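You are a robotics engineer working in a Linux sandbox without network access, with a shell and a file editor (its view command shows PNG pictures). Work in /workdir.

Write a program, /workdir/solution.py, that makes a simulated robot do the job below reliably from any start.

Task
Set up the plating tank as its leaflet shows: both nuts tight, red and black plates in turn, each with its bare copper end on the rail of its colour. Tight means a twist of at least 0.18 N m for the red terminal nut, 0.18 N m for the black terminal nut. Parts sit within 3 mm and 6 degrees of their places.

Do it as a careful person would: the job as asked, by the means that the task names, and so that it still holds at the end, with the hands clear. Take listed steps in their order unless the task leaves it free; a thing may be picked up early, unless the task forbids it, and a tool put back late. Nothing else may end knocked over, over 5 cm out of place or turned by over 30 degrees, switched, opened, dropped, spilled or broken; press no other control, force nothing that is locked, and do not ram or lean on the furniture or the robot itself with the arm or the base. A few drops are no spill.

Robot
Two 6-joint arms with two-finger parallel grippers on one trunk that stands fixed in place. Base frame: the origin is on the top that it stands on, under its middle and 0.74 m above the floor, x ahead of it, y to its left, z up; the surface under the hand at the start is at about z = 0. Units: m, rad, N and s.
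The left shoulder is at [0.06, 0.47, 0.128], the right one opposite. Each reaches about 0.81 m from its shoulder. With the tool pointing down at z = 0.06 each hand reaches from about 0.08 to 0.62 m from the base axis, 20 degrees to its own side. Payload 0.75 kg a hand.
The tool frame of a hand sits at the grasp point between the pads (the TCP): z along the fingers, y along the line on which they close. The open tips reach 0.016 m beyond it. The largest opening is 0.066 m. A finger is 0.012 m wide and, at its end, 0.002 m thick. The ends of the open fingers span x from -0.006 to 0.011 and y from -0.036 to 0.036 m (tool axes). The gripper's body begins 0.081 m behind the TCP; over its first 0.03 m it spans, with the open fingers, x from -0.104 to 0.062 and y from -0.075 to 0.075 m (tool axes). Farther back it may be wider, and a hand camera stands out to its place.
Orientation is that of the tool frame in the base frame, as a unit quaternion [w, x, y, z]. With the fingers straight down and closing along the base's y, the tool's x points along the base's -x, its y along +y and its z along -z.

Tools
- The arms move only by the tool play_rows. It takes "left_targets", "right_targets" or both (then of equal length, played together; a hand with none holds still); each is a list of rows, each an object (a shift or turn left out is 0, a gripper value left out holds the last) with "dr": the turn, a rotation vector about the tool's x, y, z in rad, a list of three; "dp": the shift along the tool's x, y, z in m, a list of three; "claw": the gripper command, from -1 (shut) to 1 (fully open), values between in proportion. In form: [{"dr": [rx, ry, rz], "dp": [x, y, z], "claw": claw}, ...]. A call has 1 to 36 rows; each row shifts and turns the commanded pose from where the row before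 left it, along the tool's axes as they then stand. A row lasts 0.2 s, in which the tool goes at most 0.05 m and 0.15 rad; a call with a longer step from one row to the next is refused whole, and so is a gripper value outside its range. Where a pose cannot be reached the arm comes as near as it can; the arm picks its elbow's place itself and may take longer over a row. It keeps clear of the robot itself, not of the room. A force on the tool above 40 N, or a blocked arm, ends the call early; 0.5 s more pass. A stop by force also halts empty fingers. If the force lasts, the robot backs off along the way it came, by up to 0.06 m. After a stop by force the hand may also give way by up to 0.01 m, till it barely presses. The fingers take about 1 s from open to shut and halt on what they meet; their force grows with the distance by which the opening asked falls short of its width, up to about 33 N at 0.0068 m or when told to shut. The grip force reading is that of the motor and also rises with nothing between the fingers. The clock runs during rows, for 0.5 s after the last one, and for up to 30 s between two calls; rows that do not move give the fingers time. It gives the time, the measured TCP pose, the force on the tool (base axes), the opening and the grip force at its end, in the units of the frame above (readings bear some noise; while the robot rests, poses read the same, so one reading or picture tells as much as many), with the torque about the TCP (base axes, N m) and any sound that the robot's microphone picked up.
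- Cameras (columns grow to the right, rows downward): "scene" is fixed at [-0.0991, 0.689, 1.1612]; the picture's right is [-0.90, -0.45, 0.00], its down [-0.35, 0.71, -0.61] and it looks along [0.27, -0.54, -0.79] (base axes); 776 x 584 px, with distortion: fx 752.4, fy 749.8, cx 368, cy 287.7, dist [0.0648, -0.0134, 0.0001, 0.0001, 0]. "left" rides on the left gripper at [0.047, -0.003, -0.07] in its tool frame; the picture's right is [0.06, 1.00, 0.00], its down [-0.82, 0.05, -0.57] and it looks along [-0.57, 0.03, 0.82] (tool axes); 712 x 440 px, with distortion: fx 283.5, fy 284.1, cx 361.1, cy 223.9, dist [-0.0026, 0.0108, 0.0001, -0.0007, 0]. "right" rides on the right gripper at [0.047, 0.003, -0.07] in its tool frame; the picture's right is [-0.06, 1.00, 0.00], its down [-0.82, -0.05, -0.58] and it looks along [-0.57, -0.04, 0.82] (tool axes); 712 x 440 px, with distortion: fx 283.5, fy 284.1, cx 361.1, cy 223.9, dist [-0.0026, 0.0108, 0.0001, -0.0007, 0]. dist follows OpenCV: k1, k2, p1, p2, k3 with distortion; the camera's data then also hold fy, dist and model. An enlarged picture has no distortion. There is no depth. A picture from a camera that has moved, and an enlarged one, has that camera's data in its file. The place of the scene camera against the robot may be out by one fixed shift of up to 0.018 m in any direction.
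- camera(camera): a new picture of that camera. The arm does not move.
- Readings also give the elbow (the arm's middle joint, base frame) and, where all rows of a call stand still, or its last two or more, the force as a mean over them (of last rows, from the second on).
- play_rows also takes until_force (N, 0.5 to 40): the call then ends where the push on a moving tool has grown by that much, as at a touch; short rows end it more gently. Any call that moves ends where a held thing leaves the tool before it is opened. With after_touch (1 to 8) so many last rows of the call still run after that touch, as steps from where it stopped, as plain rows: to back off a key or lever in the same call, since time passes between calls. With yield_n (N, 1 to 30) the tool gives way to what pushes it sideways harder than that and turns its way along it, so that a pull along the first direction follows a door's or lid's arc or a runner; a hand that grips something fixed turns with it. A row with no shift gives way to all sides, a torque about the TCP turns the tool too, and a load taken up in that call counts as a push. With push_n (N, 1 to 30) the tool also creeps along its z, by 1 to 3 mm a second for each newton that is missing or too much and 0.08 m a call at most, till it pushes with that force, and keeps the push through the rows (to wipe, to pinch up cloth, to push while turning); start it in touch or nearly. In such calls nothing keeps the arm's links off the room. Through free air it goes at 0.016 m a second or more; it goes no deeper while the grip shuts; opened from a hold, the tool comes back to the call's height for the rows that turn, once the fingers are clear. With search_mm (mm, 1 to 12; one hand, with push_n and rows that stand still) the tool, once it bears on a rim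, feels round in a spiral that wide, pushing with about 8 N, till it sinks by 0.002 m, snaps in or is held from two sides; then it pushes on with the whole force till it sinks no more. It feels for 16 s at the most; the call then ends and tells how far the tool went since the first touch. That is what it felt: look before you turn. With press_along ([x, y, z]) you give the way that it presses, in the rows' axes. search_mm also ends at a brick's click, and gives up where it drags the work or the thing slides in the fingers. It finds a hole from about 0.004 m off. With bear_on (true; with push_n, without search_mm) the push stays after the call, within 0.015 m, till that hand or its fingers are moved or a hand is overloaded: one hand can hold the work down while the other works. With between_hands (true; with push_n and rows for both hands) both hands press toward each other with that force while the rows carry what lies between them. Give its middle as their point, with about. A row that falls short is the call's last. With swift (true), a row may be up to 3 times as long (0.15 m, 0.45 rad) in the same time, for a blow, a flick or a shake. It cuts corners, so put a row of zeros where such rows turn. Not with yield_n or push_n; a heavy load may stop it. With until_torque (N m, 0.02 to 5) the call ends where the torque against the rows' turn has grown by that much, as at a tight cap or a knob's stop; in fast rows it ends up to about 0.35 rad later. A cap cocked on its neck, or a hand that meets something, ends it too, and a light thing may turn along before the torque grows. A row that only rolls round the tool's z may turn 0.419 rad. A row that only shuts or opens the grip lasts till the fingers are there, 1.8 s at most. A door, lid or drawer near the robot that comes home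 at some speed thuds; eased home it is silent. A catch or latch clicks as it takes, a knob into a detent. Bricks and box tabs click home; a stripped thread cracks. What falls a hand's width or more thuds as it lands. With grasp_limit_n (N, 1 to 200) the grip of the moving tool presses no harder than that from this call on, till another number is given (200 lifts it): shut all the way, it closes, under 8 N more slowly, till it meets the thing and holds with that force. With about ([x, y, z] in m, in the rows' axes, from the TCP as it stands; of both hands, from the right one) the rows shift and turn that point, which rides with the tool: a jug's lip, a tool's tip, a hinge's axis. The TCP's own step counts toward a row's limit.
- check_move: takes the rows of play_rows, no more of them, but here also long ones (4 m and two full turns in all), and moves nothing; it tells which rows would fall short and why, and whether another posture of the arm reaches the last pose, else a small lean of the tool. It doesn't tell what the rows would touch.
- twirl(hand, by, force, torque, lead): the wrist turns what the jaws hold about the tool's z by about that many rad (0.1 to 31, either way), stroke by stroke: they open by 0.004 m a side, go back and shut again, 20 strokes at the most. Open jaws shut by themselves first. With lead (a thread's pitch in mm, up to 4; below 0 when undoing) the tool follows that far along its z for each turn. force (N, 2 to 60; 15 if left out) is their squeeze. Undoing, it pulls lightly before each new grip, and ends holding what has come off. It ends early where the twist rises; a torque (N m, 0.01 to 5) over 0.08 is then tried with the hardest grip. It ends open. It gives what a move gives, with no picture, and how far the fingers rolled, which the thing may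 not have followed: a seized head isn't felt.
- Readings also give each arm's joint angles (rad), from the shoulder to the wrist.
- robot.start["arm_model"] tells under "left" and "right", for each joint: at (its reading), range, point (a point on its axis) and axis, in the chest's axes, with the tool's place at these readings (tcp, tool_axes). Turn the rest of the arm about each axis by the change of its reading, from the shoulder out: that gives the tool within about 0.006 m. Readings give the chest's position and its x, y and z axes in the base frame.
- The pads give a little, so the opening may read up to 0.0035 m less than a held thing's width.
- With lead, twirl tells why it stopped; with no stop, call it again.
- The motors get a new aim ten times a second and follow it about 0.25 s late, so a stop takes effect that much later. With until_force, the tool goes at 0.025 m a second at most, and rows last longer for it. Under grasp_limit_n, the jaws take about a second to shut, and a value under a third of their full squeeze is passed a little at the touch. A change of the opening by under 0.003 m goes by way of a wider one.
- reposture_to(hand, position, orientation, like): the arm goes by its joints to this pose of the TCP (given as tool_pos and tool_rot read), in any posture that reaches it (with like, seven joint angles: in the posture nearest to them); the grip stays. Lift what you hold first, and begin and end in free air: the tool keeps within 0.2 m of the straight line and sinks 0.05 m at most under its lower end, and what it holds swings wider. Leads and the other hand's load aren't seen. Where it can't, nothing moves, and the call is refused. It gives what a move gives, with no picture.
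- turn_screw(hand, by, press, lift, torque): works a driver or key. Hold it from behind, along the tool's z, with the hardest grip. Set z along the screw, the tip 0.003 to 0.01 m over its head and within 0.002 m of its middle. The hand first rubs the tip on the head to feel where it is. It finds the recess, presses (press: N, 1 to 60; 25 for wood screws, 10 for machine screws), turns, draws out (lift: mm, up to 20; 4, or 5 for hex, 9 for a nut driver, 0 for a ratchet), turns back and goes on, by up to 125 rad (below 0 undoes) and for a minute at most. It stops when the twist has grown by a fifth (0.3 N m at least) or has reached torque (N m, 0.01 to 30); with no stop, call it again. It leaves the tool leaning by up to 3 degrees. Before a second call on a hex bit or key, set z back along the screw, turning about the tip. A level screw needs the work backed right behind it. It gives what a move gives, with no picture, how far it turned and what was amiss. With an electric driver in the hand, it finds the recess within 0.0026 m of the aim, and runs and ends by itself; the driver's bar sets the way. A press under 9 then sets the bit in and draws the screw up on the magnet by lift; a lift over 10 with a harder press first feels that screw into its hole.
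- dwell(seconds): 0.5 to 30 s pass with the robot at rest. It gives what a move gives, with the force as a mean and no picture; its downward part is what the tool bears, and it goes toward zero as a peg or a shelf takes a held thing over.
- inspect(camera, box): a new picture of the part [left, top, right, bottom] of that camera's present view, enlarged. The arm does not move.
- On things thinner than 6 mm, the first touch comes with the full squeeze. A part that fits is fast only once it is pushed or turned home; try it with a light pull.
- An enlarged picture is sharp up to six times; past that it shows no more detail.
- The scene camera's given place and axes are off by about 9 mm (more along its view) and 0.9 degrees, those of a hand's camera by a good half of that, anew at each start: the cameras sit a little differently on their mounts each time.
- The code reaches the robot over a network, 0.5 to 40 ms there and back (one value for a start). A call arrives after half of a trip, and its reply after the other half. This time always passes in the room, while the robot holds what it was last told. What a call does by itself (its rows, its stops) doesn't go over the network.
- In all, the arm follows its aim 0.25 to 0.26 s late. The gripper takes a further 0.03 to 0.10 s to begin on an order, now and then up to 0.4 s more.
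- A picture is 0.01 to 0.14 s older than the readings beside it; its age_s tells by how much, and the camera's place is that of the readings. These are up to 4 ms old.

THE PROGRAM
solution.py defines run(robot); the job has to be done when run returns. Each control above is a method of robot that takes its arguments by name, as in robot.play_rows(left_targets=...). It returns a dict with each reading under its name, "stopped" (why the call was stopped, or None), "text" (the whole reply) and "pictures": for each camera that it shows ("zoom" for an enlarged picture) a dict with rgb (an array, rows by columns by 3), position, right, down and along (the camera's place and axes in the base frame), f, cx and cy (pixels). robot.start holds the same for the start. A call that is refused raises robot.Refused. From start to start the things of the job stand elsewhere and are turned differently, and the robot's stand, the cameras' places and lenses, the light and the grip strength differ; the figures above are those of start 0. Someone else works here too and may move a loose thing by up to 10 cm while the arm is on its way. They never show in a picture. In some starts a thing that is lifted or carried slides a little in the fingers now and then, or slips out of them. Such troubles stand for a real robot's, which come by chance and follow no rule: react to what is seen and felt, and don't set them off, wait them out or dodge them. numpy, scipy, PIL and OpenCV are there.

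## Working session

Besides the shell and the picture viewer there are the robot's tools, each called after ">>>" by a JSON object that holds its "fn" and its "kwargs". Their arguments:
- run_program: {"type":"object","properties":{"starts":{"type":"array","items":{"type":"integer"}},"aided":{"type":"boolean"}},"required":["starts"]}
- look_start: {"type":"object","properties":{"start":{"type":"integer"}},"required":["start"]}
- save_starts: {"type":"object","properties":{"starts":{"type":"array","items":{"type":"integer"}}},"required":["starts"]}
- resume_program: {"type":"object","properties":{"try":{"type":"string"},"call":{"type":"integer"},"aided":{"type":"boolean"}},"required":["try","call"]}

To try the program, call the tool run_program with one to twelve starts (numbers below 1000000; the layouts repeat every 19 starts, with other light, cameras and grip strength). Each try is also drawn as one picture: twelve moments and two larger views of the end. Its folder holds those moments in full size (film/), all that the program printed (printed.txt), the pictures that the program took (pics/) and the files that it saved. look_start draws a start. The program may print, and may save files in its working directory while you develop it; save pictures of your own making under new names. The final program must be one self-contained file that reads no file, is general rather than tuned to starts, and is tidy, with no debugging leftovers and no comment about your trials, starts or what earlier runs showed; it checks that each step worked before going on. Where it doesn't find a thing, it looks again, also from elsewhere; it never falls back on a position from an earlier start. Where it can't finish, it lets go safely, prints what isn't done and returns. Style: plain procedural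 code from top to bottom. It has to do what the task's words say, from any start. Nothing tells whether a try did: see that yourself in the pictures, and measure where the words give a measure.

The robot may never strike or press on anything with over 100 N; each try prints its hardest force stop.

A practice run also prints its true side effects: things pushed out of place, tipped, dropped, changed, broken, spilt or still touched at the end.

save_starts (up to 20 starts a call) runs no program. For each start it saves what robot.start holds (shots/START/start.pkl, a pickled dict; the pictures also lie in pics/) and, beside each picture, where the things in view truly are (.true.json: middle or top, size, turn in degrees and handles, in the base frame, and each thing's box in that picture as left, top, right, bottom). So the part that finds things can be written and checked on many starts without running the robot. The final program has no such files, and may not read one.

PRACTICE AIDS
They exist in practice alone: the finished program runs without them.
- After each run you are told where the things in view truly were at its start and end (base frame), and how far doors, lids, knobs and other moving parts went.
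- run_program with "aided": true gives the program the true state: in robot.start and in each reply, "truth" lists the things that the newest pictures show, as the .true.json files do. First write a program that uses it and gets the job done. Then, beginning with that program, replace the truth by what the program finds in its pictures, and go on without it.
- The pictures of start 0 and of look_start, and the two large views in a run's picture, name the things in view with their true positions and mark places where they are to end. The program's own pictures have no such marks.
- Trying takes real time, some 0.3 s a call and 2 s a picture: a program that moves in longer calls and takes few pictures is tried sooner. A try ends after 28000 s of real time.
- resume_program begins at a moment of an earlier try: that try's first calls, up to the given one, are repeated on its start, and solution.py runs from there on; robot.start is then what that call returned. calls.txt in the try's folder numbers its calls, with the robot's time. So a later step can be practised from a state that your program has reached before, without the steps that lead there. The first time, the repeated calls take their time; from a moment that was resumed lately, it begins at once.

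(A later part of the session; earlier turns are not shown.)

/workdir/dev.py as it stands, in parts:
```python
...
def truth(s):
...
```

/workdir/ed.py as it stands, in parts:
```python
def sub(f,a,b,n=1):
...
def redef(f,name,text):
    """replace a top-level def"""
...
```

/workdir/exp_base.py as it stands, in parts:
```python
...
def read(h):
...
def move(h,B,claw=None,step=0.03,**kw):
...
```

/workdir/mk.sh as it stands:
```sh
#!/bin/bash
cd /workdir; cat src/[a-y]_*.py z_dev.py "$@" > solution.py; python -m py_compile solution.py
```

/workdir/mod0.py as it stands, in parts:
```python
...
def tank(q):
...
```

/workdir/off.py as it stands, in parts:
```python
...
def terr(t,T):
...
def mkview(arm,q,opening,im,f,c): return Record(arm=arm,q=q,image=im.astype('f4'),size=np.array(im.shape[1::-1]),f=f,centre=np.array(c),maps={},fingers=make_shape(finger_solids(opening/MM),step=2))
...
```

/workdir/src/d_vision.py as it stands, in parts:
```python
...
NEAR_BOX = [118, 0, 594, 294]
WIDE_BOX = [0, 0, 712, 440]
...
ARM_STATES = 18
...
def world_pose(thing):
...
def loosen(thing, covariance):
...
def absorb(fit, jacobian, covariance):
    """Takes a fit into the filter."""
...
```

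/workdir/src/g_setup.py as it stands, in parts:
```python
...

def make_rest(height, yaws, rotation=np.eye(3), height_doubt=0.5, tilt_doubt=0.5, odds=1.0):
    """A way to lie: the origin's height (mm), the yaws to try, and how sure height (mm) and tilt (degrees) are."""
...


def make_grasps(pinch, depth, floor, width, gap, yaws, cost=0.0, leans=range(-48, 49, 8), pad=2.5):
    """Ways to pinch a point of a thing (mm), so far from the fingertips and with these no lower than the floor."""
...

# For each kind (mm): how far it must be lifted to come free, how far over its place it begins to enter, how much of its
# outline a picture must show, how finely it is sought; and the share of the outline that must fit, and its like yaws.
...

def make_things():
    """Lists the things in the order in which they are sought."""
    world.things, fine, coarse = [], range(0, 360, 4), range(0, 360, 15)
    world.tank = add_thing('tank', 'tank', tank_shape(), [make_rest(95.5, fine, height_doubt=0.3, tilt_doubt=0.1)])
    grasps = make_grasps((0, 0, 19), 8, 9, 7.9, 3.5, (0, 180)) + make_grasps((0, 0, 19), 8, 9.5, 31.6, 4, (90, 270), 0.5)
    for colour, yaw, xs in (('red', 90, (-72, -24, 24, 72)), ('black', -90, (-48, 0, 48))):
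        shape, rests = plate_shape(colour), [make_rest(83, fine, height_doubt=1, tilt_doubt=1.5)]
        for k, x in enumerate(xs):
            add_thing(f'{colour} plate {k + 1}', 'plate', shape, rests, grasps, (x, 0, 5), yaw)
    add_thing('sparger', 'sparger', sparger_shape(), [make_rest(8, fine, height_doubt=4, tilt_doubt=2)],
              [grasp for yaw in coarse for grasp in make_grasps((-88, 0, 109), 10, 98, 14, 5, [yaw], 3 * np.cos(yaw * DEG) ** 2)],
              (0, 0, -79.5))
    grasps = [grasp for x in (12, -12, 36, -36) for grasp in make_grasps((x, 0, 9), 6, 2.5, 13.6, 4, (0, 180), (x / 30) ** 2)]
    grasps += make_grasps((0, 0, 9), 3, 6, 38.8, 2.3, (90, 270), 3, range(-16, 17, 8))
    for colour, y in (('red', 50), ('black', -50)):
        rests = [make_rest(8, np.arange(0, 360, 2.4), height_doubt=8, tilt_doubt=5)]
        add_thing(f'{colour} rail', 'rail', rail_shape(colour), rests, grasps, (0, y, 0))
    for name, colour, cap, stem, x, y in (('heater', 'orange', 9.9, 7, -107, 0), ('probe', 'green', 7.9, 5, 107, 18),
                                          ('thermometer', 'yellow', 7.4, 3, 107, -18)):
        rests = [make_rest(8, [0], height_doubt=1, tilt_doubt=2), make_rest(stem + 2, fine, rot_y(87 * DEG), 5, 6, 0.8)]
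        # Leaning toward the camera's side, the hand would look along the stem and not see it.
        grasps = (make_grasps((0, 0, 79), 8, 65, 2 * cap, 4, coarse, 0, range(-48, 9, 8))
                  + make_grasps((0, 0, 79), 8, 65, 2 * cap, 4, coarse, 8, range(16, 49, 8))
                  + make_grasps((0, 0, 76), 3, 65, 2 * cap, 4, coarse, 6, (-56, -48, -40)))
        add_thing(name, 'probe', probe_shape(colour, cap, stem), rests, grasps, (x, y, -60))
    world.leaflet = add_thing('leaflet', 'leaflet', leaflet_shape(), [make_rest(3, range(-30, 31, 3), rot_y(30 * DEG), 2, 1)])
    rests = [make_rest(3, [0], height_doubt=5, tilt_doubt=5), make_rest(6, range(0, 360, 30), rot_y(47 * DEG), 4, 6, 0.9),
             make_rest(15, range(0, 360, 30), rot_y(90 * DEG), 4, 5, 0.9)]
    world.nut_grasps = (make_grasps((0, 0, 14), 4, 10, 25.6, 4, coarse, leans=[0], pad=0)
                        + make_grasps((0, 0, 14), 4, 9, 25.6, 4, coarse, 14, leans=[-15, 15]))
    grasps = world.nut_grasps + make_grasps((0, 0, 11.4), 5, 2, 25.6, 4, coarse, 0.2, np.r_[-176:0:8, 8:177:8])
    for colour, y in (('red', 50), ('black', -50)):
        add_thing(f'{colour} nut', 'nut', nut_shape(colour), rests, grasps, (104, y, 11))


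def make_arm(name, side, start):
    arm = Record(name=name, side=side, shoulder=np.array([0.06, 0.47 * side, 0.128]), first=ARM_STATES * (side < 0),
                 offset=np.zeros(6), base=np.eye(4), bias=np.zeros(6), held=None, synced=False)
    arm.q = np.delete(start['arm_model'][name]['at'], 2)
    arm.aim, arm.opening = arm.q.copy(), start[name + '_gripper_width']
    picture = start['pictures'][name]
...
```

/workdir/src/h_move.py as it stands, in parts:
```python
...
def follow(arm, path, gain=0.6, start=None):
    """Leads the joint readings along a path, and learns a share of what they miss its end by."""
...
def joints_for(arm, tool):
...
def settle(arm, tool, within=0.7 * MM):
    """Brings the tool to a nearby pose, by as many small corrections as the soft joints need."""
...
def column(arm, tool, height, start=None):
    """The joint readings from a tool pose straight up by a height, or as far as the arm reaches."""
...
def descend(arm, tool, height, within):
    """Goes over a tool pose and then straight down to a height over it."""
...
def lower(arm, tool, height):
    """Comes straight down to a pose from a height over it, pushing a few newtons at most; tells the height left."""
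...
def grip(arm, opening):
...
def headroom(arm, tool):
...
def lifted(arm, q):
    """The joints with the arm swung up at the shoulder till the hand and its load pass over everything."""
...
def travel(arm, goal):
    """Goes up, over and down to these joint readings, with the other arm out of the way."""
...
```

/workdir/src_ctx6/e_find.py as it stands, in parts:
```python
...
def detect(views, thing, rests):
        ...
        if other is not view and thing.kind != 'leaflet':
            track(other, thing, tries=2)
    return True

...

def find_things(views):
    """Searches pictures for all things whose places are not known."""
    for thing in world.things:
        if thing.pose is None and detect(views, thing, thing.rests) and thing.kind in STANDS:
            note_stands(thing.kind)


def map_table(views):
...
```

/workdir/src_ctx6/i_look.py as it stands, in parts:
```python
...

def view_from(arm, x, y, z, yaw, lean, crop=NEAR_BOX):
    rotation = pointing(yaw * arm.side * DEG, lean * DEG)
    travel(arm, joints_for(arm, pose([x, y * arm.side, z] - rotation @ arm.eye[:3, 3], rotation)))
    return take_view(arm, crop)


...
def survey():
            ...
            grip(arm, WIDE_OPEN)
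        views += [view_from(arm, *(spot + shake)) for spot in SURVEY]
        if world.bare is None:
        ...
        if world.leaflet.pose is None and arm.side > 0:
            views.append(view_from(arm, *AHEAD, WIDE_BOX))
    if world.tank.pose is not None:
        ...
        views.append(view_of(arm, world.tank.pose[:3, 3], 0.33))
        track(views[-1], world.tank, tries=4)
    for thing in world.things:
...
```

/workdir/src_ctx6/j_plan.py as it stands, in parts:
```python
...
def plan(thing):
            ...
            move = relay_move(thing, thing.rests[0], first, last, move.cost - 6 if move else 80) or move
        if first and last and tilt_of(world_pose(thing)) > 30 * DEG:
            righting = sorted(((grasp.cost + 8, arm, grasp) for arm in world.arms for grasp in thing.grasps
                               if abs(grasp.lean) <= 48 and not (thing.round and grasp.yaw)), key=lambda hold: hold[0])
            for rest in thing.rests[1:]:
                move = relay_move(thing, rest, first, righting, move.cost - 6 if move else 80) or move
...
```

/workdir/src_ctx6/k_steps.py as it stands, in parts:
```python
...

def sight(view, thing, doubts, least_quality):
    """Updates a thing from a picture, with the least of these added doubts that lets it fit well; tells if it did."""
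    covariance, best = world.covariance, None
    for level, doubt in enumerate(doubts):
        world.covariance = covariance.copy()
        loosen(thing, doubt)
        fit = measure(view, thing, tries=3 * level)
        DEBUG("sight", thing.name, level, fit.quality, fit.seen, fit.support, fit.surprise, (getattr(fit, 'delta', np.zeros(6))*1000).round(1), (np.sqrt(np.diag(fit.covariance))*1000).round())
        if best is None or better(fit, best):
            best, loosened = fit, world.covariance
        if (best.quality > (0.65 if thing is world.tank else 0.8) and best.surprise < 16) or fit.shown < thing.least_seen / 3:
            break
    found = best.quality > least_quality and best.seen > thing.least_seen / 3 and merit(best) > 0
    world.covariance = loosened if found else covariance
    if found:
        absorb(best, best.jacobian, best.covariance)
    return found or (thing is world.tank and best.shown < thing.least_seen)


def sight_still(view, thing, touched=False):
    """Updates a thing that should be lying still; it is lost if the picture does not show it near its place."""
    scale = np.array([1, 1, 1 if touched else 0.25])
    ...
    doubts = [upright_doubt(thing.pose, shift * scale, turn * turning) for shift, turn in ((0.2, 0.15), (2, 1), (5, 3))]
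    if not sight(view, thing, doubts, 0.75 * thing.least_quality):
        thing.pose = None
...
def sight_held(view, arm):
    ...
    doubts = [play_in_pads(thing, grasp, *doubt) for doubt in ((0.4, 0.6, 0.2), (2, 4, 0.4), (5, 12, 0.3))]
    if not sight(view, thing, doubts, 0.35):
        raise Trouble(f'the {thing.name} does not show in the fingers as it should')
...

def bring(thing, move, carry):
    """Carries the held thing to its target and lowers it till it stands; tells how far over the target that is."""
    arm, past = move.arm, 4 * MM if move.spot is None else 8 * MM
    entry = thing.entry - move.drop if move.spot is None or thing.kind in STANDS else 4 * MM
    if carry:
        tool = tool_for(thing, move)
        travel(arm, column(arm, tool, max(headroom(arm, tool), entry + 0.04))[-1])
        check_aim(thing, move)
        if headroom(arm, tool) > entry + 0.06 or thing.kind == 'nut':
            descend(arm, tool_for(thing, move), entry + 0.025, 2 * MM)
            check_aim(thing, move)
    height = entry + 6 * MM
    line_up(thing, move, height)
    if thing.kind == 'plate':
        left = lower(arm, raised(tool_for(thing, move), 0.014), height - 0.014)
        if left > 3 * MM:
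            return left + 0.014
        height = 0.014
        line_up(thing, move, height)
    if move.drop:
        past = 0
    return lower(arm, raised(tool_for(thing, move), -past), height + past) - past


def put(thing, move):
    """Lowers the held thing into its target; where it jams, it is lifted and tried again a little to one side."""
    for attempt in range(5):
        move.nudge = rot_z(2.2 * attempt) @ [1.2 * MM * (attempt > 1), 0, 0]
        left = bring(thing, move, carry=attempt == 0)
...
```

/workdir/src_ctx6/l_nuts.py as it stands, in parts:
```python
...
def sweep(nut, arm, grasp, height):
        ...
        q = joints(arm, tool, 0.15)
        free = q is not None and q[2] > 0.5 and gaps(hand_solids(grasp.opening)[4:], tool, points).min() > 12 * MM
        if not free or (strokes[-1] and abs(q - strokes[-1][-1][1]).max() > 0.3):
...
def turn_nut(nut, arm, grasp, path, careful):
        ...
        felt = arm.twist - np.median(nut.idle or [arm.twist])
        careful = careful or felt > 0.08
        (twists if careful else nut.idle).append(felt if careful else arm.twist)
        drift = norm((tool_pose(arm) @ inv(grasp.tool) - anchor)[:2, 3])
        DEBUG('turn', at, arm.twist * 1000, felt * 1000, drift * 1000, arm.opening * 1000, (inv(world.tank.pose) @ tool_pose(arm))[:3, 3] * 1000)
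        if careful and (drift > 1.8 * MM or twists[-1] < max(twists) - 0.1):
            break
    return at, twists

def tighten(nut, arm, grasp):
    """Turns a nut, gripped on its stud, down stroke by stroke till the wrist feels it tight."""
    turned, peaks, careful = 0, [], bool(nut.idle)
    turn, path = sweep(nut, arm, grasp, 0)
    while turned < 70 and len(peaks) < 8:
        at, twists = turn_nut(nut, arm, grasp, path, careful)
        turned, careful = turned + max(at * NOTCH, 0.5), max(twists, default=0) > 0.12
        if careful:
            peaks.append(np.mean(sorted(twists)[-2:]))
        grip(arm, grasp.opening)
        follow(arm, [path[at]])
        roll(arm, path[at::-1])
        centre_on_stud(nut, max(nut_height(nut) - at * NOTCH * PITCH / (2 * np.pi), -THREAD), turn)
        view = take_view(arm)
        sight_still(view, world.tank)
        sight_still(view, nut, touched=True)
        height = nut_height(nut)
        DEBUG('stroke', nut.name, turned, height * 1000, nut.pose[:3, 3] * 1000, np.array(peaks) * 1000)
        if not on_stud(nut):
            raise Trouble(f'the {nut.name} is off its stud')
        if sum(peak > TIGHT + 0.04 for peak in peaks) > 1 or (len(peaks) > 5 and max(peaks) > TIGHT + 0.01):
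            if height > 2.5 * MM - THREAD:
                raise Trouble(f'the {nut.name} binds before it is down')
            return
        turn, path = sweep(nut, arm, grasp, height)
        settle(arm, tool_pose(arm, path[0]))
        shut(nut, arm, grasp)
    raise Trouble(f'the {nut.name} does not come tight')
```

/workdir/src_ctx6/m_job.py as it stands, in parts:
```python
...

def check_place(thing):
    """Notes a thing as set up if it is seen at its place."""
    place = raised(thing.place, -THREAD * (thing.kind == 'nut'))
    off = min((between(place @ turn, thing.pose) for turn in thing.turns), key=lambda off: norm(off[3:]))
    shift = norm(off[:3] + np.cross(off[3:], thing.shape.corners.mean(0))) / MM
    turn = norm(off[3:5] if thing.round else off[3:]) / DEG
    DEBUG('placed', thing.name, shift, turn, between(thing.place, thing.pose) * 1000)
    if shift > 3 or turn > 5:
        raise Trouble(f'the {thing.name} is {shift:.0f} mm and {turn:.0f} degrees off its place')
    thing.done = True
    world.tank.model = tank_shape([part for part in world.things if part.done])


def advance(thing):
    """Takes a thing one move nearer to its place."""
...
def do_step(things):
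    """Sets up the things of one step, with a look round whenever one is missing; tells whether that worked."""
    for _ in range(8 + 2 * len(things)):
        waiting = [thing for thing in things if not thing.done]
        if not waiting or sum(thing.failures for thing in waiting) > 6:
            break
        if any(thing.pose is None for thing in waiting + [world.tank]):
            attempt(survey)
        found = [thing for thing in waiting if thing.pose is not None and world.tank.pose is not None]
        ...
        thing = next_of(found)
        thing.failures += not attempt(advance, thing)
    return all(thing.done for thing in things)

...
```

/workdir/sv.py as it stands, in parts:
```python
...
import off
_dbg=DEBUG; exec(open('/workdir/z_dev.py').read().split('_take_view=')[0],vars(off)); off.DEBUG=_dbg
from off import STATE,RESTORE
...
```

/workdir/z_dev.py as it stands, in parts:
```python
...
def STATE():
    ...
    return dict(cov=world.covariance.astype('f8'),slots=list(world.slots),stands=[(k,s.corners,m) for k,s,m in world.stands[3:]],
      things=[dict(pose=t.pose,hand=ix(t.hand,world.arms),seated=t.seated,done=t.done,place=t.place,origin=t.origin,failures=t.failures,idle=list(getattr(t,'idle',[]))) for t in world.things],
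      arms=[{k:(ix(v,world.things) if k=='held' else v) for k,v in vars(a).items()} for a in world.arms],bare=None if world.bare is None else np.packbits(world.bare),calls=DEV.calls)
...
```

```bash
cd /workdir; export OMP_NUM_THREADS=1; python - <<'E'
from ed import *
redef('k','sight','''def sight(view, thing, doubts, least_quality):
    """Updates a thing from a picture, with the least of these added doubts that lets it fit well; tells if it did.

    Just where it is expected, a smaller share of its outline is proof enough.
    """
    covariance, best = world.covariance, None
    for level, doubt in enumerate(doubts):
        world.covariance = covariance.copy()
        loosen(thing, doubt)
        fit = measure(view, thing, tries=3 * level)
        DEBUG("sight", thing.name, level, fit.quality, fit.seen, fit.support, fit.surprise, (getattr(fit, 'delta', np.zeros(6))*1000).round(1), (np.sqrt(np.diag(fit.covariance))*1000).round())
        if best is None or (better(fit, best) and fit.quality > least_quality):
            best, loosened = fit, world.covariance
        if (best.quality > (0.65 if thing is world.tank else 0.8) and best.surprise < 16) or fit.shown < thing.least_seen / 3:
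            break
    found = best.quality > 0.7 * least_quality and best.seen > thing.least_seen / 3 and merit(best) > 0
    world.covariance = loosened if found else covariance
    if found:
        absorb(best, best.jacobian, best.covariance)
    return found or (thing is world.tank and best.shown < thing.least_seen)
''')
sub('k','''    if not sight(view, thing, doubts, 0.75 * thing.least_quality):''','''    if not sight(view, thing, doubts, 0.45):''')
sub('k','''    if not sight(view, thing, doubts, 0.35):''','''    if not sight(view, thing, doubts, 0.45):''')
redef('k','bring','''def bring(thing, move, carry):
    """Carries the held thing to its target and lowers it till it stands; tells how far over the target that is."""
    arm = move.arm
    entry = thing.entry - move.drop if move.spot is None or thing.kind in STANDS else 4 * MM
    if carry:
        tool = tool_for(thing, move)
        travel(arm, column(arm, tool, max(headroom(arm, tool), entry + 0.04))[-1])
        check_aim(thing, move)
        if headroom(arm, tool) > entry + 0.06 or thing.kind == 'nut':
            descend(arm, tool_for(thing, move), entry + 0.025, 2 * MM)
            check_aim(thing, move)
    height = entry + 6 * MM
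    line_up(thing, move, height)
    if entry > 0.06:
        left = lower(arm, raised(tool_for(thing, move), thing.pause), height - thing.pause)
        if left > 3 * MM:
            return left + thing.pause
        height = thing.pause
        line_up(thing, move, height)
    past = 8 * MM if move.spot is not None else 0 if move.drop else thing.past
    return lower(arm, raised(tool_for(thing, move), -past), height + past) - past
''')
sub('k','''    if entry > 0.06:
''','''    if thing.pause and entry > thing.pause:
''')
s=open('src/g_setup.py').read()
a=s.index('# For each kind (mm)'); b=s.index('def make_things')
s=s[:a]+'''# For each kind, in mm: how far it must be lifted to come free; how far over its place it begins to enter, is lined up
# once more, and how far past it it is pressed; how much of its outline a picture must show; how finely it is sought.
LENGTHS = ('lift', 'entry', 'pause', 'past', 'least_seen', 'grain')
# Then the share of its outline that must fit, and the yaws at which it is the same.
KINDS = {
    'tank': ((0, 0, 0, 0, 200, 6), 0.55, [0]),
    'leaflet': ((0, 0, 0, 0, 150, 10), 0.35, [0]),
    'sparger': ((45, 77, 8, 0.5, 200, 4), 0.45, [0]),
    'rail': ((30, 12.5, 0, 2.5, 150, 4), 0.55, [0, 180]),
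    'nut': ((25, 2, 0, 3.5, 35, 3), 0.75, range(0, 360, 15)),
    'plate': ((90, 70, 14, 2, 85, 3.5), 0.4, [0]),
    'probe': ((55, 60, 0, 2, 30, 2), 0.55, range(0, 360, 15)),
}


def add_thing(name, kind, shape, rests, grasps=(), place=(0, 0, 0), yaw=0):
    """Lists a thing with its place (mm, degrees) in the tank's frame."""
    first, (lengths, least_quality, like_yaws) = 2 * ARM_STATES + 6 * len(world.things), KINDS[kind]
    thing = Record(name=name, kind=kind, shape=shape, model=shape, rests=rests, grasps=grasps, least_quality=least_quality,
                   turns=[pose(rotation=rot_z(like * DEG)) for like in like_yaws], round=len(like_yaws) > 2,
                   place=pose(np.array(place) * MM, rot_z(yaw * DEG)), slot=slice(first, first + 6),
                   pose=None, origin=None, hand=None, seated=False, done=False, failures=0, idle=[], turned=0,
                   **dict(zip(LENGTHS, np.array(lengths) * MM)))
    world.things.append(thing)
    return thing


'''+s[b:]
open('src/g_setup.py','w').write(s)
redef('m','check_place','''def check_place(thing):
    """Notes a thing as set up if it is seen at its place."""
    places = [raised(thing.place, -THREAD * (thing.kind == 'nut')) @ turn for turn in thing.turns]
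    place = min(places, key=lambda place: norm(between(place, thing.pose)[3:]))
    off = between(place, thing.pose)
    shift = norm(off[:3] + np.cross(off[3:], thing.shape.corners.mean(0))) / MM
    turn = norm(off[3:5] if thing.round else off[4:] if thing.kind == 'rail' else off[3:]) / DEG
    DEBUG('placed', thing.name, shift, turn, between(thing.place, thing.pose) * 1000)
    loose = thing.kind in ('sparger', 'plate')
    if shift > (min(2 + 0.5 * thing.failures, 3) if loose else 4) or turn > 5:
        raise Trouble(f'the {thing.name} is {shift:.1f} mm and {turn:.0f} degrees off its place')
    thing.done, thing.pose = True, thing.pose if loose else place
    world.tank.model = tank_shape([part for part in world.things if part.done])
''')
sub('i','''def view_from(arm, x, y, z, yaw, lean, crop=NEAR_BOX):
    rotation = pointing(yaw * arm.side * DEG, lean * DEG)
    travel(arm, joints_for(arm, pose([x, y * arm.side, z] - rotation @ arm.eye[:3, 3], rotation)))
    return take_view(arm, crop)
''','''def view_from(arm, spot, shake=0, crop=NEAR_BOX):
    """A picture from a spot, changed by as much of the shake as the arm reaches."""
    for share in (1, 0.5, 0):
        x, y, z, yaw, lean = np.add(spot, share * shake)
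        rotation = pointing(yaw * arm.side * DEG, lean * DEG)
        tool = pose([x, y * arm.side, z] - rotation @ arm.eye[:3, 3], rotation)
        if joints(arm, tool, 0.1) is not None:
            break
    travel(arm, joints_for(arm, tool))
    return take_view(arm, crop)
''')
sub('i','view_from(arm, *(spot + shake))','view_from(arm, spot, shake)')
sub('i','view_from(arm, *AHEAD, WIDE_BOX)','view_from(arm, AHEAD, crop=WIDE_BOX)')
sub('l','''        free = q is not None and q[2] > 0.5 and gaps''','''        free = q is not None and q[2] > (0.75 if grasp.lean else 0.5) and gaps''')
sub('l','''        careful = careful or felt > 0.08
        (twists if careful else nut.idle).append(felt if careful else arm.twist)
        drift = norm((tool_pose(arm) @ inv(grasp.tool) - anchor)[:2, 3])
''','''        drift = norm((tool_pose(arm) @ inv(grasp.tool) - anchor)[:2, 3])
        careful = careful or felt > 0.08 or drift > 5 * MM
        (twists if careful else nut.idle).append(felt if careful else arm.twist)
''')
redef('l','tighten','''def tighten(nut, arm, grasp):
    """Turns a nut, gripped on its stud, down stroke by stroke till the wrist feels it tight."""
    limit, peaks, careful = nut.turned + 70, [], bool(nut.idle)
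    turn, path = sweep(nut, arm, grasp, 0)
    while nut.turned < limit and len(peaks) < 8:
        at, twists = turn_nut(nut, arm, grasp, path, careful)
        nut.turned, careful = nut.turned + max(at * NOTCH, 0.5), max(twists, default=0) > 0.08
        if max(twists, default=0) > 0.125:
            peaks.append(np.mean(sorted(twists)[-2:]))
        grip(arm, grasp.opening)
        follow(arm, [path[at]])
        roll(arm, path[at::-1])
        centre_on_stud(nut, max(nut_height(nut) - at * NOTCH * PITCH / (2 * np.pi), -THREAD), turn)
        view = take_view(arm)
        sight_still(view, world.tank)
        if not sight(view, nut, [spread(0.2, 0.2)], 0.45):
            nut.pose = None
            raise Trouble(f'the {nut.name} is off its stud')
        height = nut_height(nut)
        DEBUG('stroke', nut.name, nut.turned, height * 1000, nut.pose[:3, 3] * 1000, np.array(peaks) * 1000)
        if sum(peak > TIGHT + 0.04 for peak in peaks) > 1 or (len(peaks) > 5 and max(peaks) > TIGHT + 0.01):
            if max(-height, nut.turned * PITCH / (2 * np.pi)) < 0.7 * THREAD:
                raise Trouble(f'the {nut.name} binds before it is down')
            return
        turn, path = sweep(nut, arm, grasp, height)
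        settle(arm, tool_pose(arm, path[0]))
        shut(nut, arm, grasp)
    raise Trouble(f'the {nut.name} does not come tight')
''')
sub('z_dev.py',"idle=list(getattr(t,'idle',[])))","idle=list(t.idle),turned=t.turned)")
E
grep -h "^placed" runs/022_start1*/debug.txt | sed -E 's/ (red|black) (plate|rail|nut)( [0-9])?/ \1_\2/' | awk '{k=$2; v[k]=v[k]" "sprintf("%.1f",$3)} END{for(k in v) print k, v[k]}' | cut -c1-250; cat off.py | head -30
```

```text
black_nut.75  0.1
black_rail.51  0.7
black_rail.24  7.6
heater  1.0 2.6 1.6 0.3 1.1 0.6 1.6
red_nut.21  0.1
red_rail.99  1.0 0.9
red_rail.23  0.5
black_nut.59  0.1
red_rail.34  1.6
red_nut.3  0.0
black_rail.54  1.4
black_rail.09  10.0 0.8 0.7
red_nut.06  0.4
thermometer  1.5 0.8 1.6 0.8 0.6 0.9 3.6 1.8
sparger  2.3 0.9 0.2 0.6 1.0 2.3 2.4 1.0 0.7 2.3 1.4 1.1
red_nut.25  0.2
red_rail.36  0.5
black_nut.2  1.7
red_plate  0.7 2.1 0.5 0.8 1.1 0.7 1.7 1.5 1.1 0.6 0.9 0.8 1.4 0.4 1.4 0.7 0.6 0.6 1.8 1.7 0.6 1.9 1.3 1.0 0.7 0.2 0.2 0.4 1.9 0.8 1.5 1.5 0.6 0.8 1.0 0.8 0.9 0.3 0.6 0.8
black_rail.66  2.1
red_rail.55  0.6
black_nut.99  2.1
red_nut.44  0.3
red_rail.83  0.4
red_nut.18  0.5
black_nut.51  0.1
black_rail.59  0.7 0.5
probe  0.8 1.0 0.9 1.6 1.4 0.5 1.4
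black_plate  0.9 0.5 0.7 0.8 1.3 1.0 0.6 0.9 0.7 1.2 0.6 1.0 1.4 1.6 1.6 0.9 0.8 0.3 0.9 0.8 1.2 0.3 0.8 0.7 0.5 0.6 0.5
red_rail.76  0.5
black_rail.8  0.2
red_nut.66  0.8
red_nut.84  0.1
black_rail.9  0.9
red_rail.01  1.4
red_rail.77  0.5
black_rail.12  10.2
black_nut.8  0.2
black_nut.37  0.1
red_nut.67  1.9
red_rail.87  0.2
black_rail.04  1.2
red_rail.02  0.4
black_rail.13  0.8
black_rail.99  4.3
black_nut.29  0.1
black_nut.56  0.1
black_rail.41  11.5
red_nut.77  1.7
black_nut.38  1.4
red_nut.86  0.2
# offline harness
import pickle,sys,time,glob,numpy as np
np.set_printoptions(precision=4, suppress=True, linewidth=200)
VERB=set()
def DEBUG(tag,*a):
    if tag in VERB: print(tag,*[np.round(x,3) if not isinstance(x,str) else x for x in a])
for f in sorted(glob.glob('/workdir/src/[a-y]_*.py')): exec(compile(open(f).read(),f,'exec'))
from dev import truth
from scipy.spatial.transform import Rotation as Rot
TN={'tank':'plating tank','sparger':'air sparger','red rail':'red bus rail','black rail':'black bus rail','red nut':'red terminal nut','black nut':'black terminal nut','heater':'immersion heater','probe':'reference probe','thermometer':'stem thermometer'}
MID={'tank':[0,0,-.0415],'sparger':[0,0,.061],'rail':[0,0,.0065],'nut':[0,0,.0085],'probe':[0,0,.045],'plate':[0,0,-.0208]}
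def truths(s):
    import re
    return TR[s%19]
def middle(t): return apply(world_pose(t),MID[t.kind])
def terr(t,T):
    n=TN.get(t.name) or ('anode plate' if 'red' in t.name else 'cathode plate')
    c=[np.array(x['centre']) for x in T if x['name']==n]
    if t.pose is None: return 'MISSING'
    if not c: return 'notruth'
    e=min((middle(t)-x for x in c),key=norm)*1000
    return '%d,%d,%d'%tuple(e.round())
def mkview(arm,q,opening,im,f,c): return Record(arm=arm,q=q,image=im.astype('f4'),size=np.array(im.shape[1::-1]),f=f,centre=np.array(c),maps={},fingers=make_shape(finger_solids(opening/MM),step=2))
def load_new(d):
    D=pickle.load(open(d+'/data.pkl','rb')); set_up(Record(start=D['start']))
    return [mkview(world.arms[v[0]=='right'],*v[1:]) for v in D['views']]
def load_survey(s):
    D=pickle.load(open(f'/workdir/survey/{s}.pkl','rb'))
    L=pickle.load(open(glob.glob(f'/workdir/runs/01[01]_start{s}/log.pkl')[0],'rb'))
    set_up(Record(start=L[0][2])); V=[]
```

```bash
cd /workdir; export OMP_NUM_THREADS=1; python - <<'E'
from ed import *
redef('g','make_things','''def make_things():
    """Lists the things in the order in which they are sought."""
    world.things, fine, coarse = [], range(0, 360, 4), range(0, 360, 15)
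    world.tank = add_thing('tank', 'tank', tank_shape(), [make_rest(95.5, fine, height_doubt=0.3, tilt_doubt=0.1)])

    rests = [make_rest(83, fine, height_doubt=1, tilt_doubt=1.5)]
    rests += [make_rest(7, fine, rot_x(roll * DEG), 6, 6, fallen=True) for roll in (-88, 88)]
    grasps = (make_grasps((0, 0, 19), 8, 9, 7.9, 3.5, (0, 180)) + make_grasps((0, 0, 19), 8, 9.5, 31.6, 4, (90, 270), 0.5)
              + make_grasps((0, 0, 20), 2, 9.5, 31.6, 4, (90, 270), 12, (-56, -48, 48, 56)))
    for colour, yaw, xs in (('red', 90, (-72, -24, 24, 72)), ('black', -90, (-48, 0, 48))):
        shape = plate_shape(colour)
        for k, x in enumerate(xs):
            add_thing(f'{colour} plate {k + 1}', 'plate', shape, rests, grasps, (x, 0, 5), yaw)

    grasps = [grasp for yaw in coarse for grasp in make_grasps((-88, 0, 109), 10, 98, 14, 5, [yaw], 3 * np.cos(yaw * DEG) ** 2)]
    add_thing('sparger', 'sparger', sparger_shape(), [make_rest(8, fine, height_doubt=4, tilt_doubt=2)], grasps, (0, 0, -79.5))

    rests = [make_rest(8, np.arange(0, 360, 2.4), height_doubt=8, tilt_doubt=5)]
    rests += [make_rest(13, np.arange(0, 360, 2.4), rot_x(90 * DEG), 8, 5, fallen=True)]
    grasps = [grasp for x in (12, -12, 36, -36) for grasp in make_grasps((x, 0, 9), 6, 2.5, 13.6, 4, (0, 180), (x / 30) ** 2)]
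    grasps += make_grasps((0, 0, 9), 3, 6, 38.8, 2.3, (90, 270), 3, range(-16, 17, 8))
    grasps += make_grasps((0, 0, 9), 2, 2, 38.8, 2.3, (90, 270), 14, (-56, -48, -40, 40, 48, 56))
    for colour, y in (('red', 50), ('black', -50)):
        add_thing(f'{colour} rail', 'rail', rail_shape(colour), rests, grasps, (0, y, 0))

    for name, colour, cap, stem, x, y in (('heater', 'orange', 9.9, 7, -107, 0), ('probe', 'green', 7.9, 5, 107, 18),
                                          ('thermometer', 'yellow', 7.4, 3, 107, -18)):
        rests = [make_rest(8, [0], height_doubt=1, tilt_doubt=2), make_rest(cap, fine, rot_y(89 * DEG), 5, 5, fallen=True)]
        # Leaning toward its own side, the camera looks along the stem and sees little of it.
        grasps = (make_grasps((0, 0, 79), 8, 65, 2 * cap, 4, coarse, 0, range(-48, 9, 8))
                  + make_grasps((0, 0, 79), 8, 65, 2 * cap, 4, coarse, 8, range(16, 49, 8))
                  + make_grasps((0, 0, 78), 3, 65, 2 * cap, 4, coarse, 6, (-56, -48)))
        add_thing(name, 'probe', probe_shape(colour, cap, stem), rests, grasps, (x, y, -60))

    world.leaflet = add_thing('leaflet', 'leaflet', leaflet_shape(), [make_rest(3, range(-30, 31, 3), rot_y(30 * DEG), 2, 1)])

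    rests = [make_rest(3, [0], height_doubt=5, tilt_doubt=5), make_rest(6, range(0, 360, 30), rot_y(47 * DEG), 4, 6, 0.9),
             make_rest(15, range(0, 360, 30), rot_y(90 * DEG), 4, 5, 0.9),
             make_rest(20, [0], rot_y(180 * DEG), 5, 5, 0.8, fallen=True)]
    world.nut_grasps = (make_grasps((0, 0, 14), 4, 10, 25.6, 4, coarse, leans=[0], pad=0)
                        + make_grasps((0, 0, 14), 4, 9, 25.6, 4, coarse, 14, leans=[-15, 15]))
    grasps = world.nut_grasps + make_grasps((0, 0, 11.4), 5, 2, 25.6, 4, coarse, 0.2, np.r_[-176:0:8, 8:177:8])
    for colour, y in (('red', 50), ('black', -50)):
        add_thing(f'{colour} nut', 'nut', nut_shape(colour), rests, grasps, (104, y, 11))
''')
redef('g','make_rest','''def make_rest(height, yaws, rotation=np.eye(3), height_doubt=0.5, tilt_doubt=0.5, odds=1.0, fallen=False):
    """A way to lie: the origin's height (mm), the yaws to try, and how sure height (mm) and tilt (degrees) are.

    Ways in which only a fallen thing lies are tried when a thing has been looked for in vain, or has been lifted.
    """
    return Record(height=height * MM, yaws=yaws, rotation=rotation, height_doubt=height_doubt, tilt_doubt=tilt_doubt,
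                  odds=odds, fallen=fallen)
''')
redef('e','find_things','''def find_things(views):
    """Searches pictures for all things whose places are not known."""
    for thing in world.things:
        rests = [rest for rest in thing.rests if not rest.fallen or thing.failures or thing.origin is not None]
        if thing.pose is None and detect(views, thing, rests) and thing.kind in STANDS:
            note_stands(thing.kind)
''')
sub('j','''        if first and last and tilt_of(world_pose(thing)) > 30 * DEG:''','''        if first and last and thing.kind == 'nut' and tilt_of(world_pose(thing)) > 30 * DEG:''')
sub('j','''for rest in thing.rests[1:]:''','''for rest in thing.rests[1:3]:''')
sub('j','''                               if abs(grasp.lean) <= 48 and not (thing.round and grasp.yaw)), key''','''                               if abs(grasp.lean) <= 48 and grasp.yaw == 0), key''')
sub('m','''    loose = thing.kind in ('sparger', 'plate')
    if shift > (min(2 + 0.5 * thing.failures, 3) if loose else 4) or turn > 5:''','''    if shift > min(ALLOWED[thing.kind] + 0.4 * thing.failures, max(ALLOWED[thing.kind], 3)) or turn > 5:''')
sub('m','''thing.pose if loose else place''','''thing.pose if thing.kind in ('sparger', 'plate') else place''')
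sub('m','''

def check_place''','''# How far (mm) a part may be seen off its place; those that studs and holes locate can only be far off, or not at all.
ALLOWED = {'sparger': 2, 'plate': 2.6, 'rail': 3.5, 'probe': 3.5, 'nut': 4}


def check_place''')
sub('m','''        put(thing, move)
        note_put(thing, move)
    if screwing:''','''        put(thing, move)
        note_put(thing, move)
        thing.idle, thing.turned = [], 0
    if screwing:''')
sub('m','''        if any(thing.pose is None for thing in waiting + [world.tank]):
            attempt(survey)''','''        if doubtful or any(thing.pose is None for thing in waiting + [world.tank]):
            attempt(survey)''')
sub('m','''    for _ in range(8 + 2 * len(things)):
''','''    doubtful = False
    for _ in range(8 + 2 * len(things)):
''')
sub('m','''        thing.failures += not attempt(advance, thing)
''','''        failed = not attempt(advance, thing)
        thing.failures += failed
        doubtful = failed and thing.failures > 1 and not thing.hand
''')
E
cat > t29.py <<'E'
# planner on the first checkpoint of each run of a batch
from sv import *
GROUPS=[['sparger'],['red rail','black rail'],['red nut','black nut'],[f'red plate {k}' for k in (1,2,3,4)],[f'black plate {k}' for k in (1,2,3)],['heater','probe','thermometer']]
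def sm(m): return '%s%d%s'%(m.arm.name[0].upper(),m.grasp.lean,'w'*(m.grasp.width>.03))
def show(t):
    try:
        m=plan(t); return t.name+':'+sm(m)+('' if m.spot is None else '>(%.2f,%.2f,%d)>%s'%(*m.spot[:2,3],tilt_of(m.spot)/DEG,sm(m.onward)))+' drop%d'%(m.drop*1000)*(m.drop>0)+'/%.0f'%m.cost, m
    except Trouble: return t.name+':NONE',None
def first(run): return min(int(f.split('/c')[-1][:-4]) for f in glob.glob(run+'/st/c*.pkl'))
if __name__=='__main__':
  for run in sys.argv[1:]:
    loadc(run,first(run)); o=[]; t0=time.time(); world.slots=[t.pose for t in world.things if t.kind=='plate' and t.pose is not None]
    for g in GROUPS:
      ts=[named(n) for n in g]
      if ts[0].kind=='plate': share_places(ts)
      for t in ts:
        if t.pose is None: o.append(t.name+'?')
        else:
            s,m=show(t)
            if m is None or m.spot is not None or m.cost>8 or t.kind=='probe': o.append(s)
        t.pose=t.place; t.seated=True
    print(run[-3:],' | '.join(o),'%.0fs'%(time.time()-t0),flush=True)
E
python t29.py runs/022_start11[4-9] > /tmp/a.txt & python t29.py runs/022_start12? > /tmp/b.txt; wait; cat /tmp/a.txt /tmp/b.txt; python t17.py "range(12,19)"
```

```text
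114 red nut:L-16>(0.06,-0.16,0)>R0/1 | heater:L-24/5 | probe:L-24/2 | thermometer:L-16/1 11s
115 sparger:L8>(0.12,0.06,0)>R0/0 | heater:L-32/4 | probe:L0/1 | thermometer:L0/0 11s
116 red nut:L15/15 | black nut:L8>(0.17,0.02,0)>R-15/15 | heater:L0/0 | probe:L-32/5 | thermometer:L-32 drop8/7 11s
117 black nut:L-16>(0.07,-0.15,0)>R0/1 | heater:L0/0 | probe:L-16/2 | thermometer:L-24/4 13s
118 black plate 1:R0>(0.27,-0.04,0)>L-8w/2 | heater:L0/0 | probe:L8/1 | thermometer:L0/0 9s
119 heater:L0/0 | probe:L-8/1 | thermometer:L0/0 8s
120 red nut:L-8>(0.15,0.09,0)>R0/2 | heater:L-32/4 | probe:L-8/1 | thermometer:L0/0 17s
121 red nut:L0>(0.17,0.02,0)>R0/1 | heater:L8/1 | probe:R-24/2 | thermometer:R-24/3 10s
122 black nut:L40>(0.53,0.48,47)>L0/18 | heater:L0/0 | probe:L-8/1 | thermometer:L-16/1 20s
123 red nut:L-8>(0.12,0.15,0)>L0/4 | red plate 2:R0>(0.24,-0.20,0)>L-48w/8 | heater:L-24/2 | probe:L0/1 | thermometer:L0/0 10s
124 red rail:L0>(0.12,0.17,0)>R-16/4 | red nut:L16>(0.15,0.03,0)>R0/2 | heater:R-40 drop8/7 | probe:L-24/2 | thermometer:L-16/1 11s
125 red nut:L-88>(0.47,0.47,47)>L0/12 | heater:L0/0 | probe:R-40/6 | thermometer:L-24 drop8/6 34s
12 red nut:L0>(0.14,0.09,0)>R0/0 13s
13 red nut:L0>(0.17,0.03,0)>R0/0 | heater:R-40 drop8/8 10s
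14 red nut:L-56>(0.15,0.11,0)>R0/7 | black nut? 17s
15 red nut:L8>(0.15,0.08,0)>R0/1 | black nut:L15/40 | red plate 4? 13s
16 red rail:L0>(0.10,0.14,0)>R-8/3 | red nut:R-16>(0.42,-0.19,0)>R0/2 15s
17 sparger:R32>(0.14,-0.24,0)>R0/2 | red rail:L8>(0.20,0.03,0)>R0/3 | black nut:L16>(0.41,0.50,0)>L0/1 17s
18 sparger:L0>(0.10,0.23,0)>R-24/2 | red rail:L0>(0.14,0.12,0)>R-8/3 | red nut:L0>(0.18,0.03,0)>R0/0 16s
```

```bash
cd /workdir; export OMP_NUM_THREADS=1; python - <<'E'
from ed import *
redef('j','strain','''def by_trunk(arm, tool):
    """How near the trunk's axis the arm passes on its way from the shoulder to the wrist."""
    start, way = arm.shoulder[:2], (tool[:3, 3] - HAND * tool[:3, 2] - arm.shoulder)[:2]
    return norm(start + way * np.clip(-(start @ way) / (way @ way), 0, 1))


def strain(arm, tool, height):
    """The cost of a tool pose, and of the same a height over it, for an arm's reach."""
    low = joints(arm, tool, 0.08) if tool[2, 2] < -0.5 and abs(tool[2, 1]) < 0.25 else None
    high = None if low is None or by_trunk(arm, tool) < 0.115 else joints(arm, raised(tool, height), 0.08)
    bend = 0 if high is None else min(low[2], high[2])
    return np.inf if bend < 0.5 else (max(0.85 - bend, 0, low[2] - 2.1) / 0.3) ** 2 + 20 * tool[2, 1] ** 2
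''')
E
python - <<'E'
from t29 import *
loadc('runs/022_start122',421); t=named('black nut')
first=holds(t,world_pose(t),t.lift,t.grasps); print([(round(c,1),a.name,g.lean,g.yaw) for c,a,g in first[:8]])
last=holds(t,world.tank.pose@t.place,t.entry+12*MM,final_grasps(t)); print([(round(c,1),a.name,g.lean,g.yaw) for c,a,g in last[:8]])
for k in range(2):
    m=relay_move(t,t.rests[0],first,last,80); print(m and (m.cost,sm(m),m.spot[:3,3],sm(m.onward),m.onward.cost))
print(show(t)[0])
E
```

```text
[(np.float64(18.3), 'left', np.int64(48), 345), (np.float64(27.5), 'left', np.int64(40), 0), (np.float64(39.4), 'left', np.int64(-56), 165)]
[(np.float64(1.0), 'right', 0, 30), (np.float64(14.6), 'right', -15, 180), (np.float64(14.9), 'right', 15, 180), (np.float64(16.1), 'left', 15, 330), (np.float64(17.9), 'left', -15, 90)]
(np.float64(36.41181075213831), 'L48', array([0.45  , 0.54  , 0.0001]), 'L15', np.float64(16.145436757835185))
(np.float64(36.41181075213831), 'L48', array([0.39  , 0.48  , 0.0001]), 'L15', np.float64(16.145436757835185))
black nut:L48>(0.47,0.47,47)>L0/30
```

```bash
cd /workdir; export OMP_NUM_THREADS=1 OPENBLAS_NUM_THREADS=1; cat > t30.py <<'E'
# replay the first survey of runs and compare with the run's own last estimates before each pick
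from t29 import *
import off
def replay(run,n0=1):
    D=[pickle.load(open(f'{run}/st/v{n}.pkl','rb')) for n in range(n0,n0+11)]
    if not hasattr(world,'arms'): fresh()
    RESTORE(D[0]['S']); it=iter(D)
    def nxt(arm,*a,**k):
        d=next(it); assert d['arm']==arm.name; arm.q=d['q']; return mkview(arm,d['q'],d['opening'],cv2.imdecode(d['png'],1),d['f'],d['c'])
    off.view_from=off.view_of=nxt; off.grip=lambda *a: None
    survey()
if __name__=='__main__':
  for run in sys.argv[1:]:
    loadc(run,first(run)); old={t.name:t.pose for t in world.things}; t0=time.time()
    replay(run); o=[]
    for t in world.things:
        c=[p for n,p in old.items() if p is not None and n.rstrip('1234')==t.name.rstrip('1234')]
        if t.pose is None: o.append(t.name+' MISSING'+('' if old[t.name] is not None else '(before too)'))
        elif not c: o.append(t.name+' new')
        else:
            mid=t.shape.corners.mean(0); p=min(c,key=lambda p:norm(apply(p,mid)-apply(t.pose,mid))); d=norm(apply(p,mid)-apply(t.pose,mid))/MM; a=np.arccos(np.clip(p[:3,2]@t.pose[:3,2],-1,1))/DEG
            if d>3 or a>8: o.append(f'{t.name} {d:.0f}mm {a:.0f}deg')
    print(run[-3:],o,'%.0fs'%(time.time()-t0),flush=True)
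E
python t30.py runs/022_start11[4-9] > /tmp/a.txt 2>&1 & python t30.py runs/022_start12? > /tmp/b.txt 2>&1; wait; cat /tmp/a.txt /tmp/b.txt
```

```text
114 [] 26s
115 [] 22s
116 [] 23s
117 ['leaflet 3mm 0deg'] 29s
118 ['tank 4mm 0deg', 'red plate 1 4mm 0deg', 'red plate 2 4mm 0deg', 'red plate 3 4mm 1deg', 'red plate 4 4mm 1deg', 'black plate 1 5mm 1deg', 'black plate 2 4mm 0deg', 'black plate 3 4mm 1deg', 'sparger 3mm 0deg', 'red rail 4mm 0deg', 'heater 4mm 0deg', 'probe 3mm 0deg', 'thermometer 4mm 0deg', 'leaflet 4mm 0deg', 'black nut 4mm 0deg'] 25s
119 ['leaflet 9mm 0deg'] 29s
120 ['black nut 7mm 130deg'] 29s
121 ['red rail 3mm 0deg', 'leaflet 4mm 0deg', 'black nut 4mm 3deg'] 30s
122 [] 27s
123 ['tank 10mm 0deg', 'red plate 1 16mm 0deg', 'red plate 2 14mm 1deg', 'red plate 3 15mm 0deg', 'red plate 4 17mm 1deg', 'black plate 1 16mm 0deg', 'black plate 2 16mm 1deg', 'black plate 3 16mm 0deg', 'sparger 9mm 0deg', 'red rail 8mm 0deg', 'black rail 9mm 0deg', 'heater 10mm 0deg', 'probe 10mm 0deg', 'thermometer 10mm 0deg', 'leaflet 4mm 1deg', 'red nut 10mm 1deg', 'black nut 10mm 2deg'] 28s
124 ['leaflet 8mm 0deg'] 24s
125 ['leaflet 10mm 0deg'] 22s
```

```bash
cd /workdir; export OMP_NUM_THREADS=1 OPENBLAS_NUM_THREADS=1; python - <<'E'
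from t30 import *
for run,s in (('runs/022_start123',9),('runs/022_start120',6),('runs/022_start118',4)):
    T=truth(s); names=['tank','red plate 1','sparger','heater','red nut','black nut']
    loadc(run,first(run)); print(run[-3:],'old',[terr(named(n),T) for n in names], tilt_of(named('black nut').pose)/DEG)
    replay(run); print('    new',[terr(named(n),T) for n in names], tilt_of(named('black nut').pose)/DEG)
E
grep -E "^(found|plan) black nut" runs/022_start120/debug.txt
```

```text
123 old ['-6,3,0', '-4,2,0', '-7,3,0', '-7,4,0', '-4,4,-4', '-8,1,0'] 1.0354033230206143
    new ['-6,3,0', '-4,2,0', '-7,3,0', '-7,4,0', '-4,5,-4', '-8,2,-1'] 1.1305546129680593
120 old ['0,-3,0', '-2,-2,0', '6,-2,1', '4,-4,0', '7,-5,-6', '12,-5,-2'] 47.02119673565602
    new ['1,-2,0', '-3,-2,0', '7,-2,1', '4,-4,0', '8,-5,-7', '12,-5,-2'] 46.29143066383831
118 old ['-1,2,0', '0,0,0', '-2,2,0', '-2,2,0', '-5,1,-5', '-4,0,2'] 0.8183052507343301
    new ['-2,2,0', '0,1,0', '-2,3,-1', '-3,3,0', '-6,1,-5', '-5,1,2'] 0.7191426084778323
found black nut 0.62 1.0 0.1
plan black nut left 0 0 1.33 direct
found black nut 0.66 1.0 0.11
plan black nut left -64 180 10.9 [270. 120.   0.]
plan black nut left 0 180 0.62 direct
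plan black nut right 0 105 0.4 direct
```

```bash
cd /workdir; export OMP_NUM_THREADS=1 OPENBLAS_NUM_THREADS=1; cat > /tmp/r.py <<'E'
import sys; sys.path.insert(0,'/workdir')
from t30 import *
import off
run='runs/022_start123'; T=truth(9); fresh()
_ab=off.absorb; LOG=[]
def ab(fit,j,c): LOG.append((round(fit.quality,2),round(fit.surprise))); _ab(fit,j,c)
off.absorb=ab
for seed in eval(sys.argv[1]):
    world.random=np.random.default_rng(seed); LOG.clear(); replay(run)
    print(seed,[terr(named(n),T) for n in ['tank','red plate 1','sparger','heater']],[ (a.eye[:3,3]*1000).round(1) for a in world.arms],[(float(a),b) for a,b in LOG[:9]],flush=True)
E
python /tmp/r.py "range(0,4)" > /tmp/a.txt & python /tmp/r.py "range(4,8)" > /tmp/b.txt; wait; cat /tmp/a.txt /tmp/b.txt | sed 's/array//g; s/  */ /g'
```

```text
0 ['-6,3,0', '-4,2,0', '-7,3,0', '-7,4,0'] [([ 54.4, -1.9, -74.5]), ([ 45.6, 7.3, -64.3])] [(1.0, 3), (1.0, 3), (0.94, 9), (0.97, 5), (0.94, 5), (0.97, 3), (0.91, 1), (1.0, 2), (0.97, 1)]
1 ['-5,1,0', '-3,12,0', '-6,1,0', '-6,0,0'] [([ 54.6, -2.3, -74.3]), ([ 45.9, 6.9, -64.4])] [(1.0, 3), (1.0, 3), (0.94, 6), (0.97, 4), (0.94, 4), (0.82, 7), (0.92, 21), (1.0, 1), (0.93, 1)]
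2 ['-6,3,0', '-3,1,0', '-7,3,0', '-7,4,0'] [([ 54.4, -1.9, -74.5]), ([ 45.5, 7.3, -64.3])] [(1.0, 3), (1.0, 3), (0.94, 9), (0.97, 5), (0.94, 5), (0.97, 3), (0.91, 1), (1.0, 2), (0.93, 0)]
3 ['-6,4,0', '-3,3,0', '-7,4,0', '-7,5,0'] [([ 54.4, -1.9, -74.6]), ([ 45.6, 7.3, -64.3])] [(1.0, 3), (1.0, 3), (0.94, 6), (0.97, 3), (0.94, 4), (0.97, 2), (0.91, 1), (1.0, 1), (0.97, 1)]
4 ['-5,3,0', '-3,2,0', '-7,3,0', '-7,4,0'] [([ 54.4, -1.9, -74.5]), ([ 45.6, 7.3, -64.3])] [(1.0, 3), (1.0, 3), (0.94, 6), (0.97, 4), (0.94, 4), (0.97, 3), (0.91, 1), (1.0, 1), (0.95, 1)]
5 ['-5,4,0', '-3,3,0', '-7,4,0', '-7,5,0'] [([ 54.4, -1.9, -74.6]), ([ 45.6, 7.3, -64.3])] [(1.0, 3), (1.0, 3), (0.94, 6), (0.97, 3), (0.94, 4), (0.97, 2), (0.91, 1), (1.0, 1), (0.97, 1)]
6 ['-6,4,0', '-4,3,0', '-8,2,0', '-8,4,0'] [([ 54.5, -2. , -74.5]), ([ 45.6, 7.3, -64.3])] [(1.0, 3), (1.0, 3), (0.94, 6), (0.97, 3), (0.94, 4), (0.97, 2), (0.91, 1), (1.0, 1), (0.97, 1)]
7 ['-5,2,0', '-3,7,0', '-6,2,0', '-6,1,0'] [([ 54.7, -2.7, -74.3]), ([ 45.6, 7.1, -64.4])] [(1.0, 3), (1.0, 3), (0.94, 9), (0.97, 5), (0.94, 5), (0.97, 3), (0.91, 1), (1.0, 2), (0.93, 1)]
```

```bash
cd /workdir; export OMP_NUM_THREADS=1 OPENBLAS_NUM_THREADS=1; python - <<'E'
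from ed import *
sub('e','''            track(other, thing, tries=2)''','''            track(other, thing, tries=8 if thing is world.tank else 2)''')
sub('i','''        track(views[-1], world.tank, tries=4)''','''        track(views[-1], world.tank, tries=8)''')
E
cat > z_e8.py <<'E'
_run=run
def run(robot):
    _run(Counter(robot)); DEBUG('END','t',DEV.t,'cpu',time.process_time())
    for arm in world.arms:
        if not arm.held and world.tank.pose is not None:
            attempt(grip,arm,WIDE_OPEN); attempt(view_of,arm,world.tank.pose[:3,3],0.3); attempt(park,arm)
E
python /tmp/r.py "(1,7)" | sed 's/array//g; s/  */ /g' | cut -c1-70; ./mk.sh z_e8.py
```

```text
1 ['-5,3,0', '-3,2,0', '-6,3,0', '-6,4,0'] [([ 54.4, -1.9, -74.5]), ([
7 ['-6,3,0', '-4,2,0', '-7,3,0', '-7,4,0'] [([ 54.4, -1.9, -74.5]), ([
```

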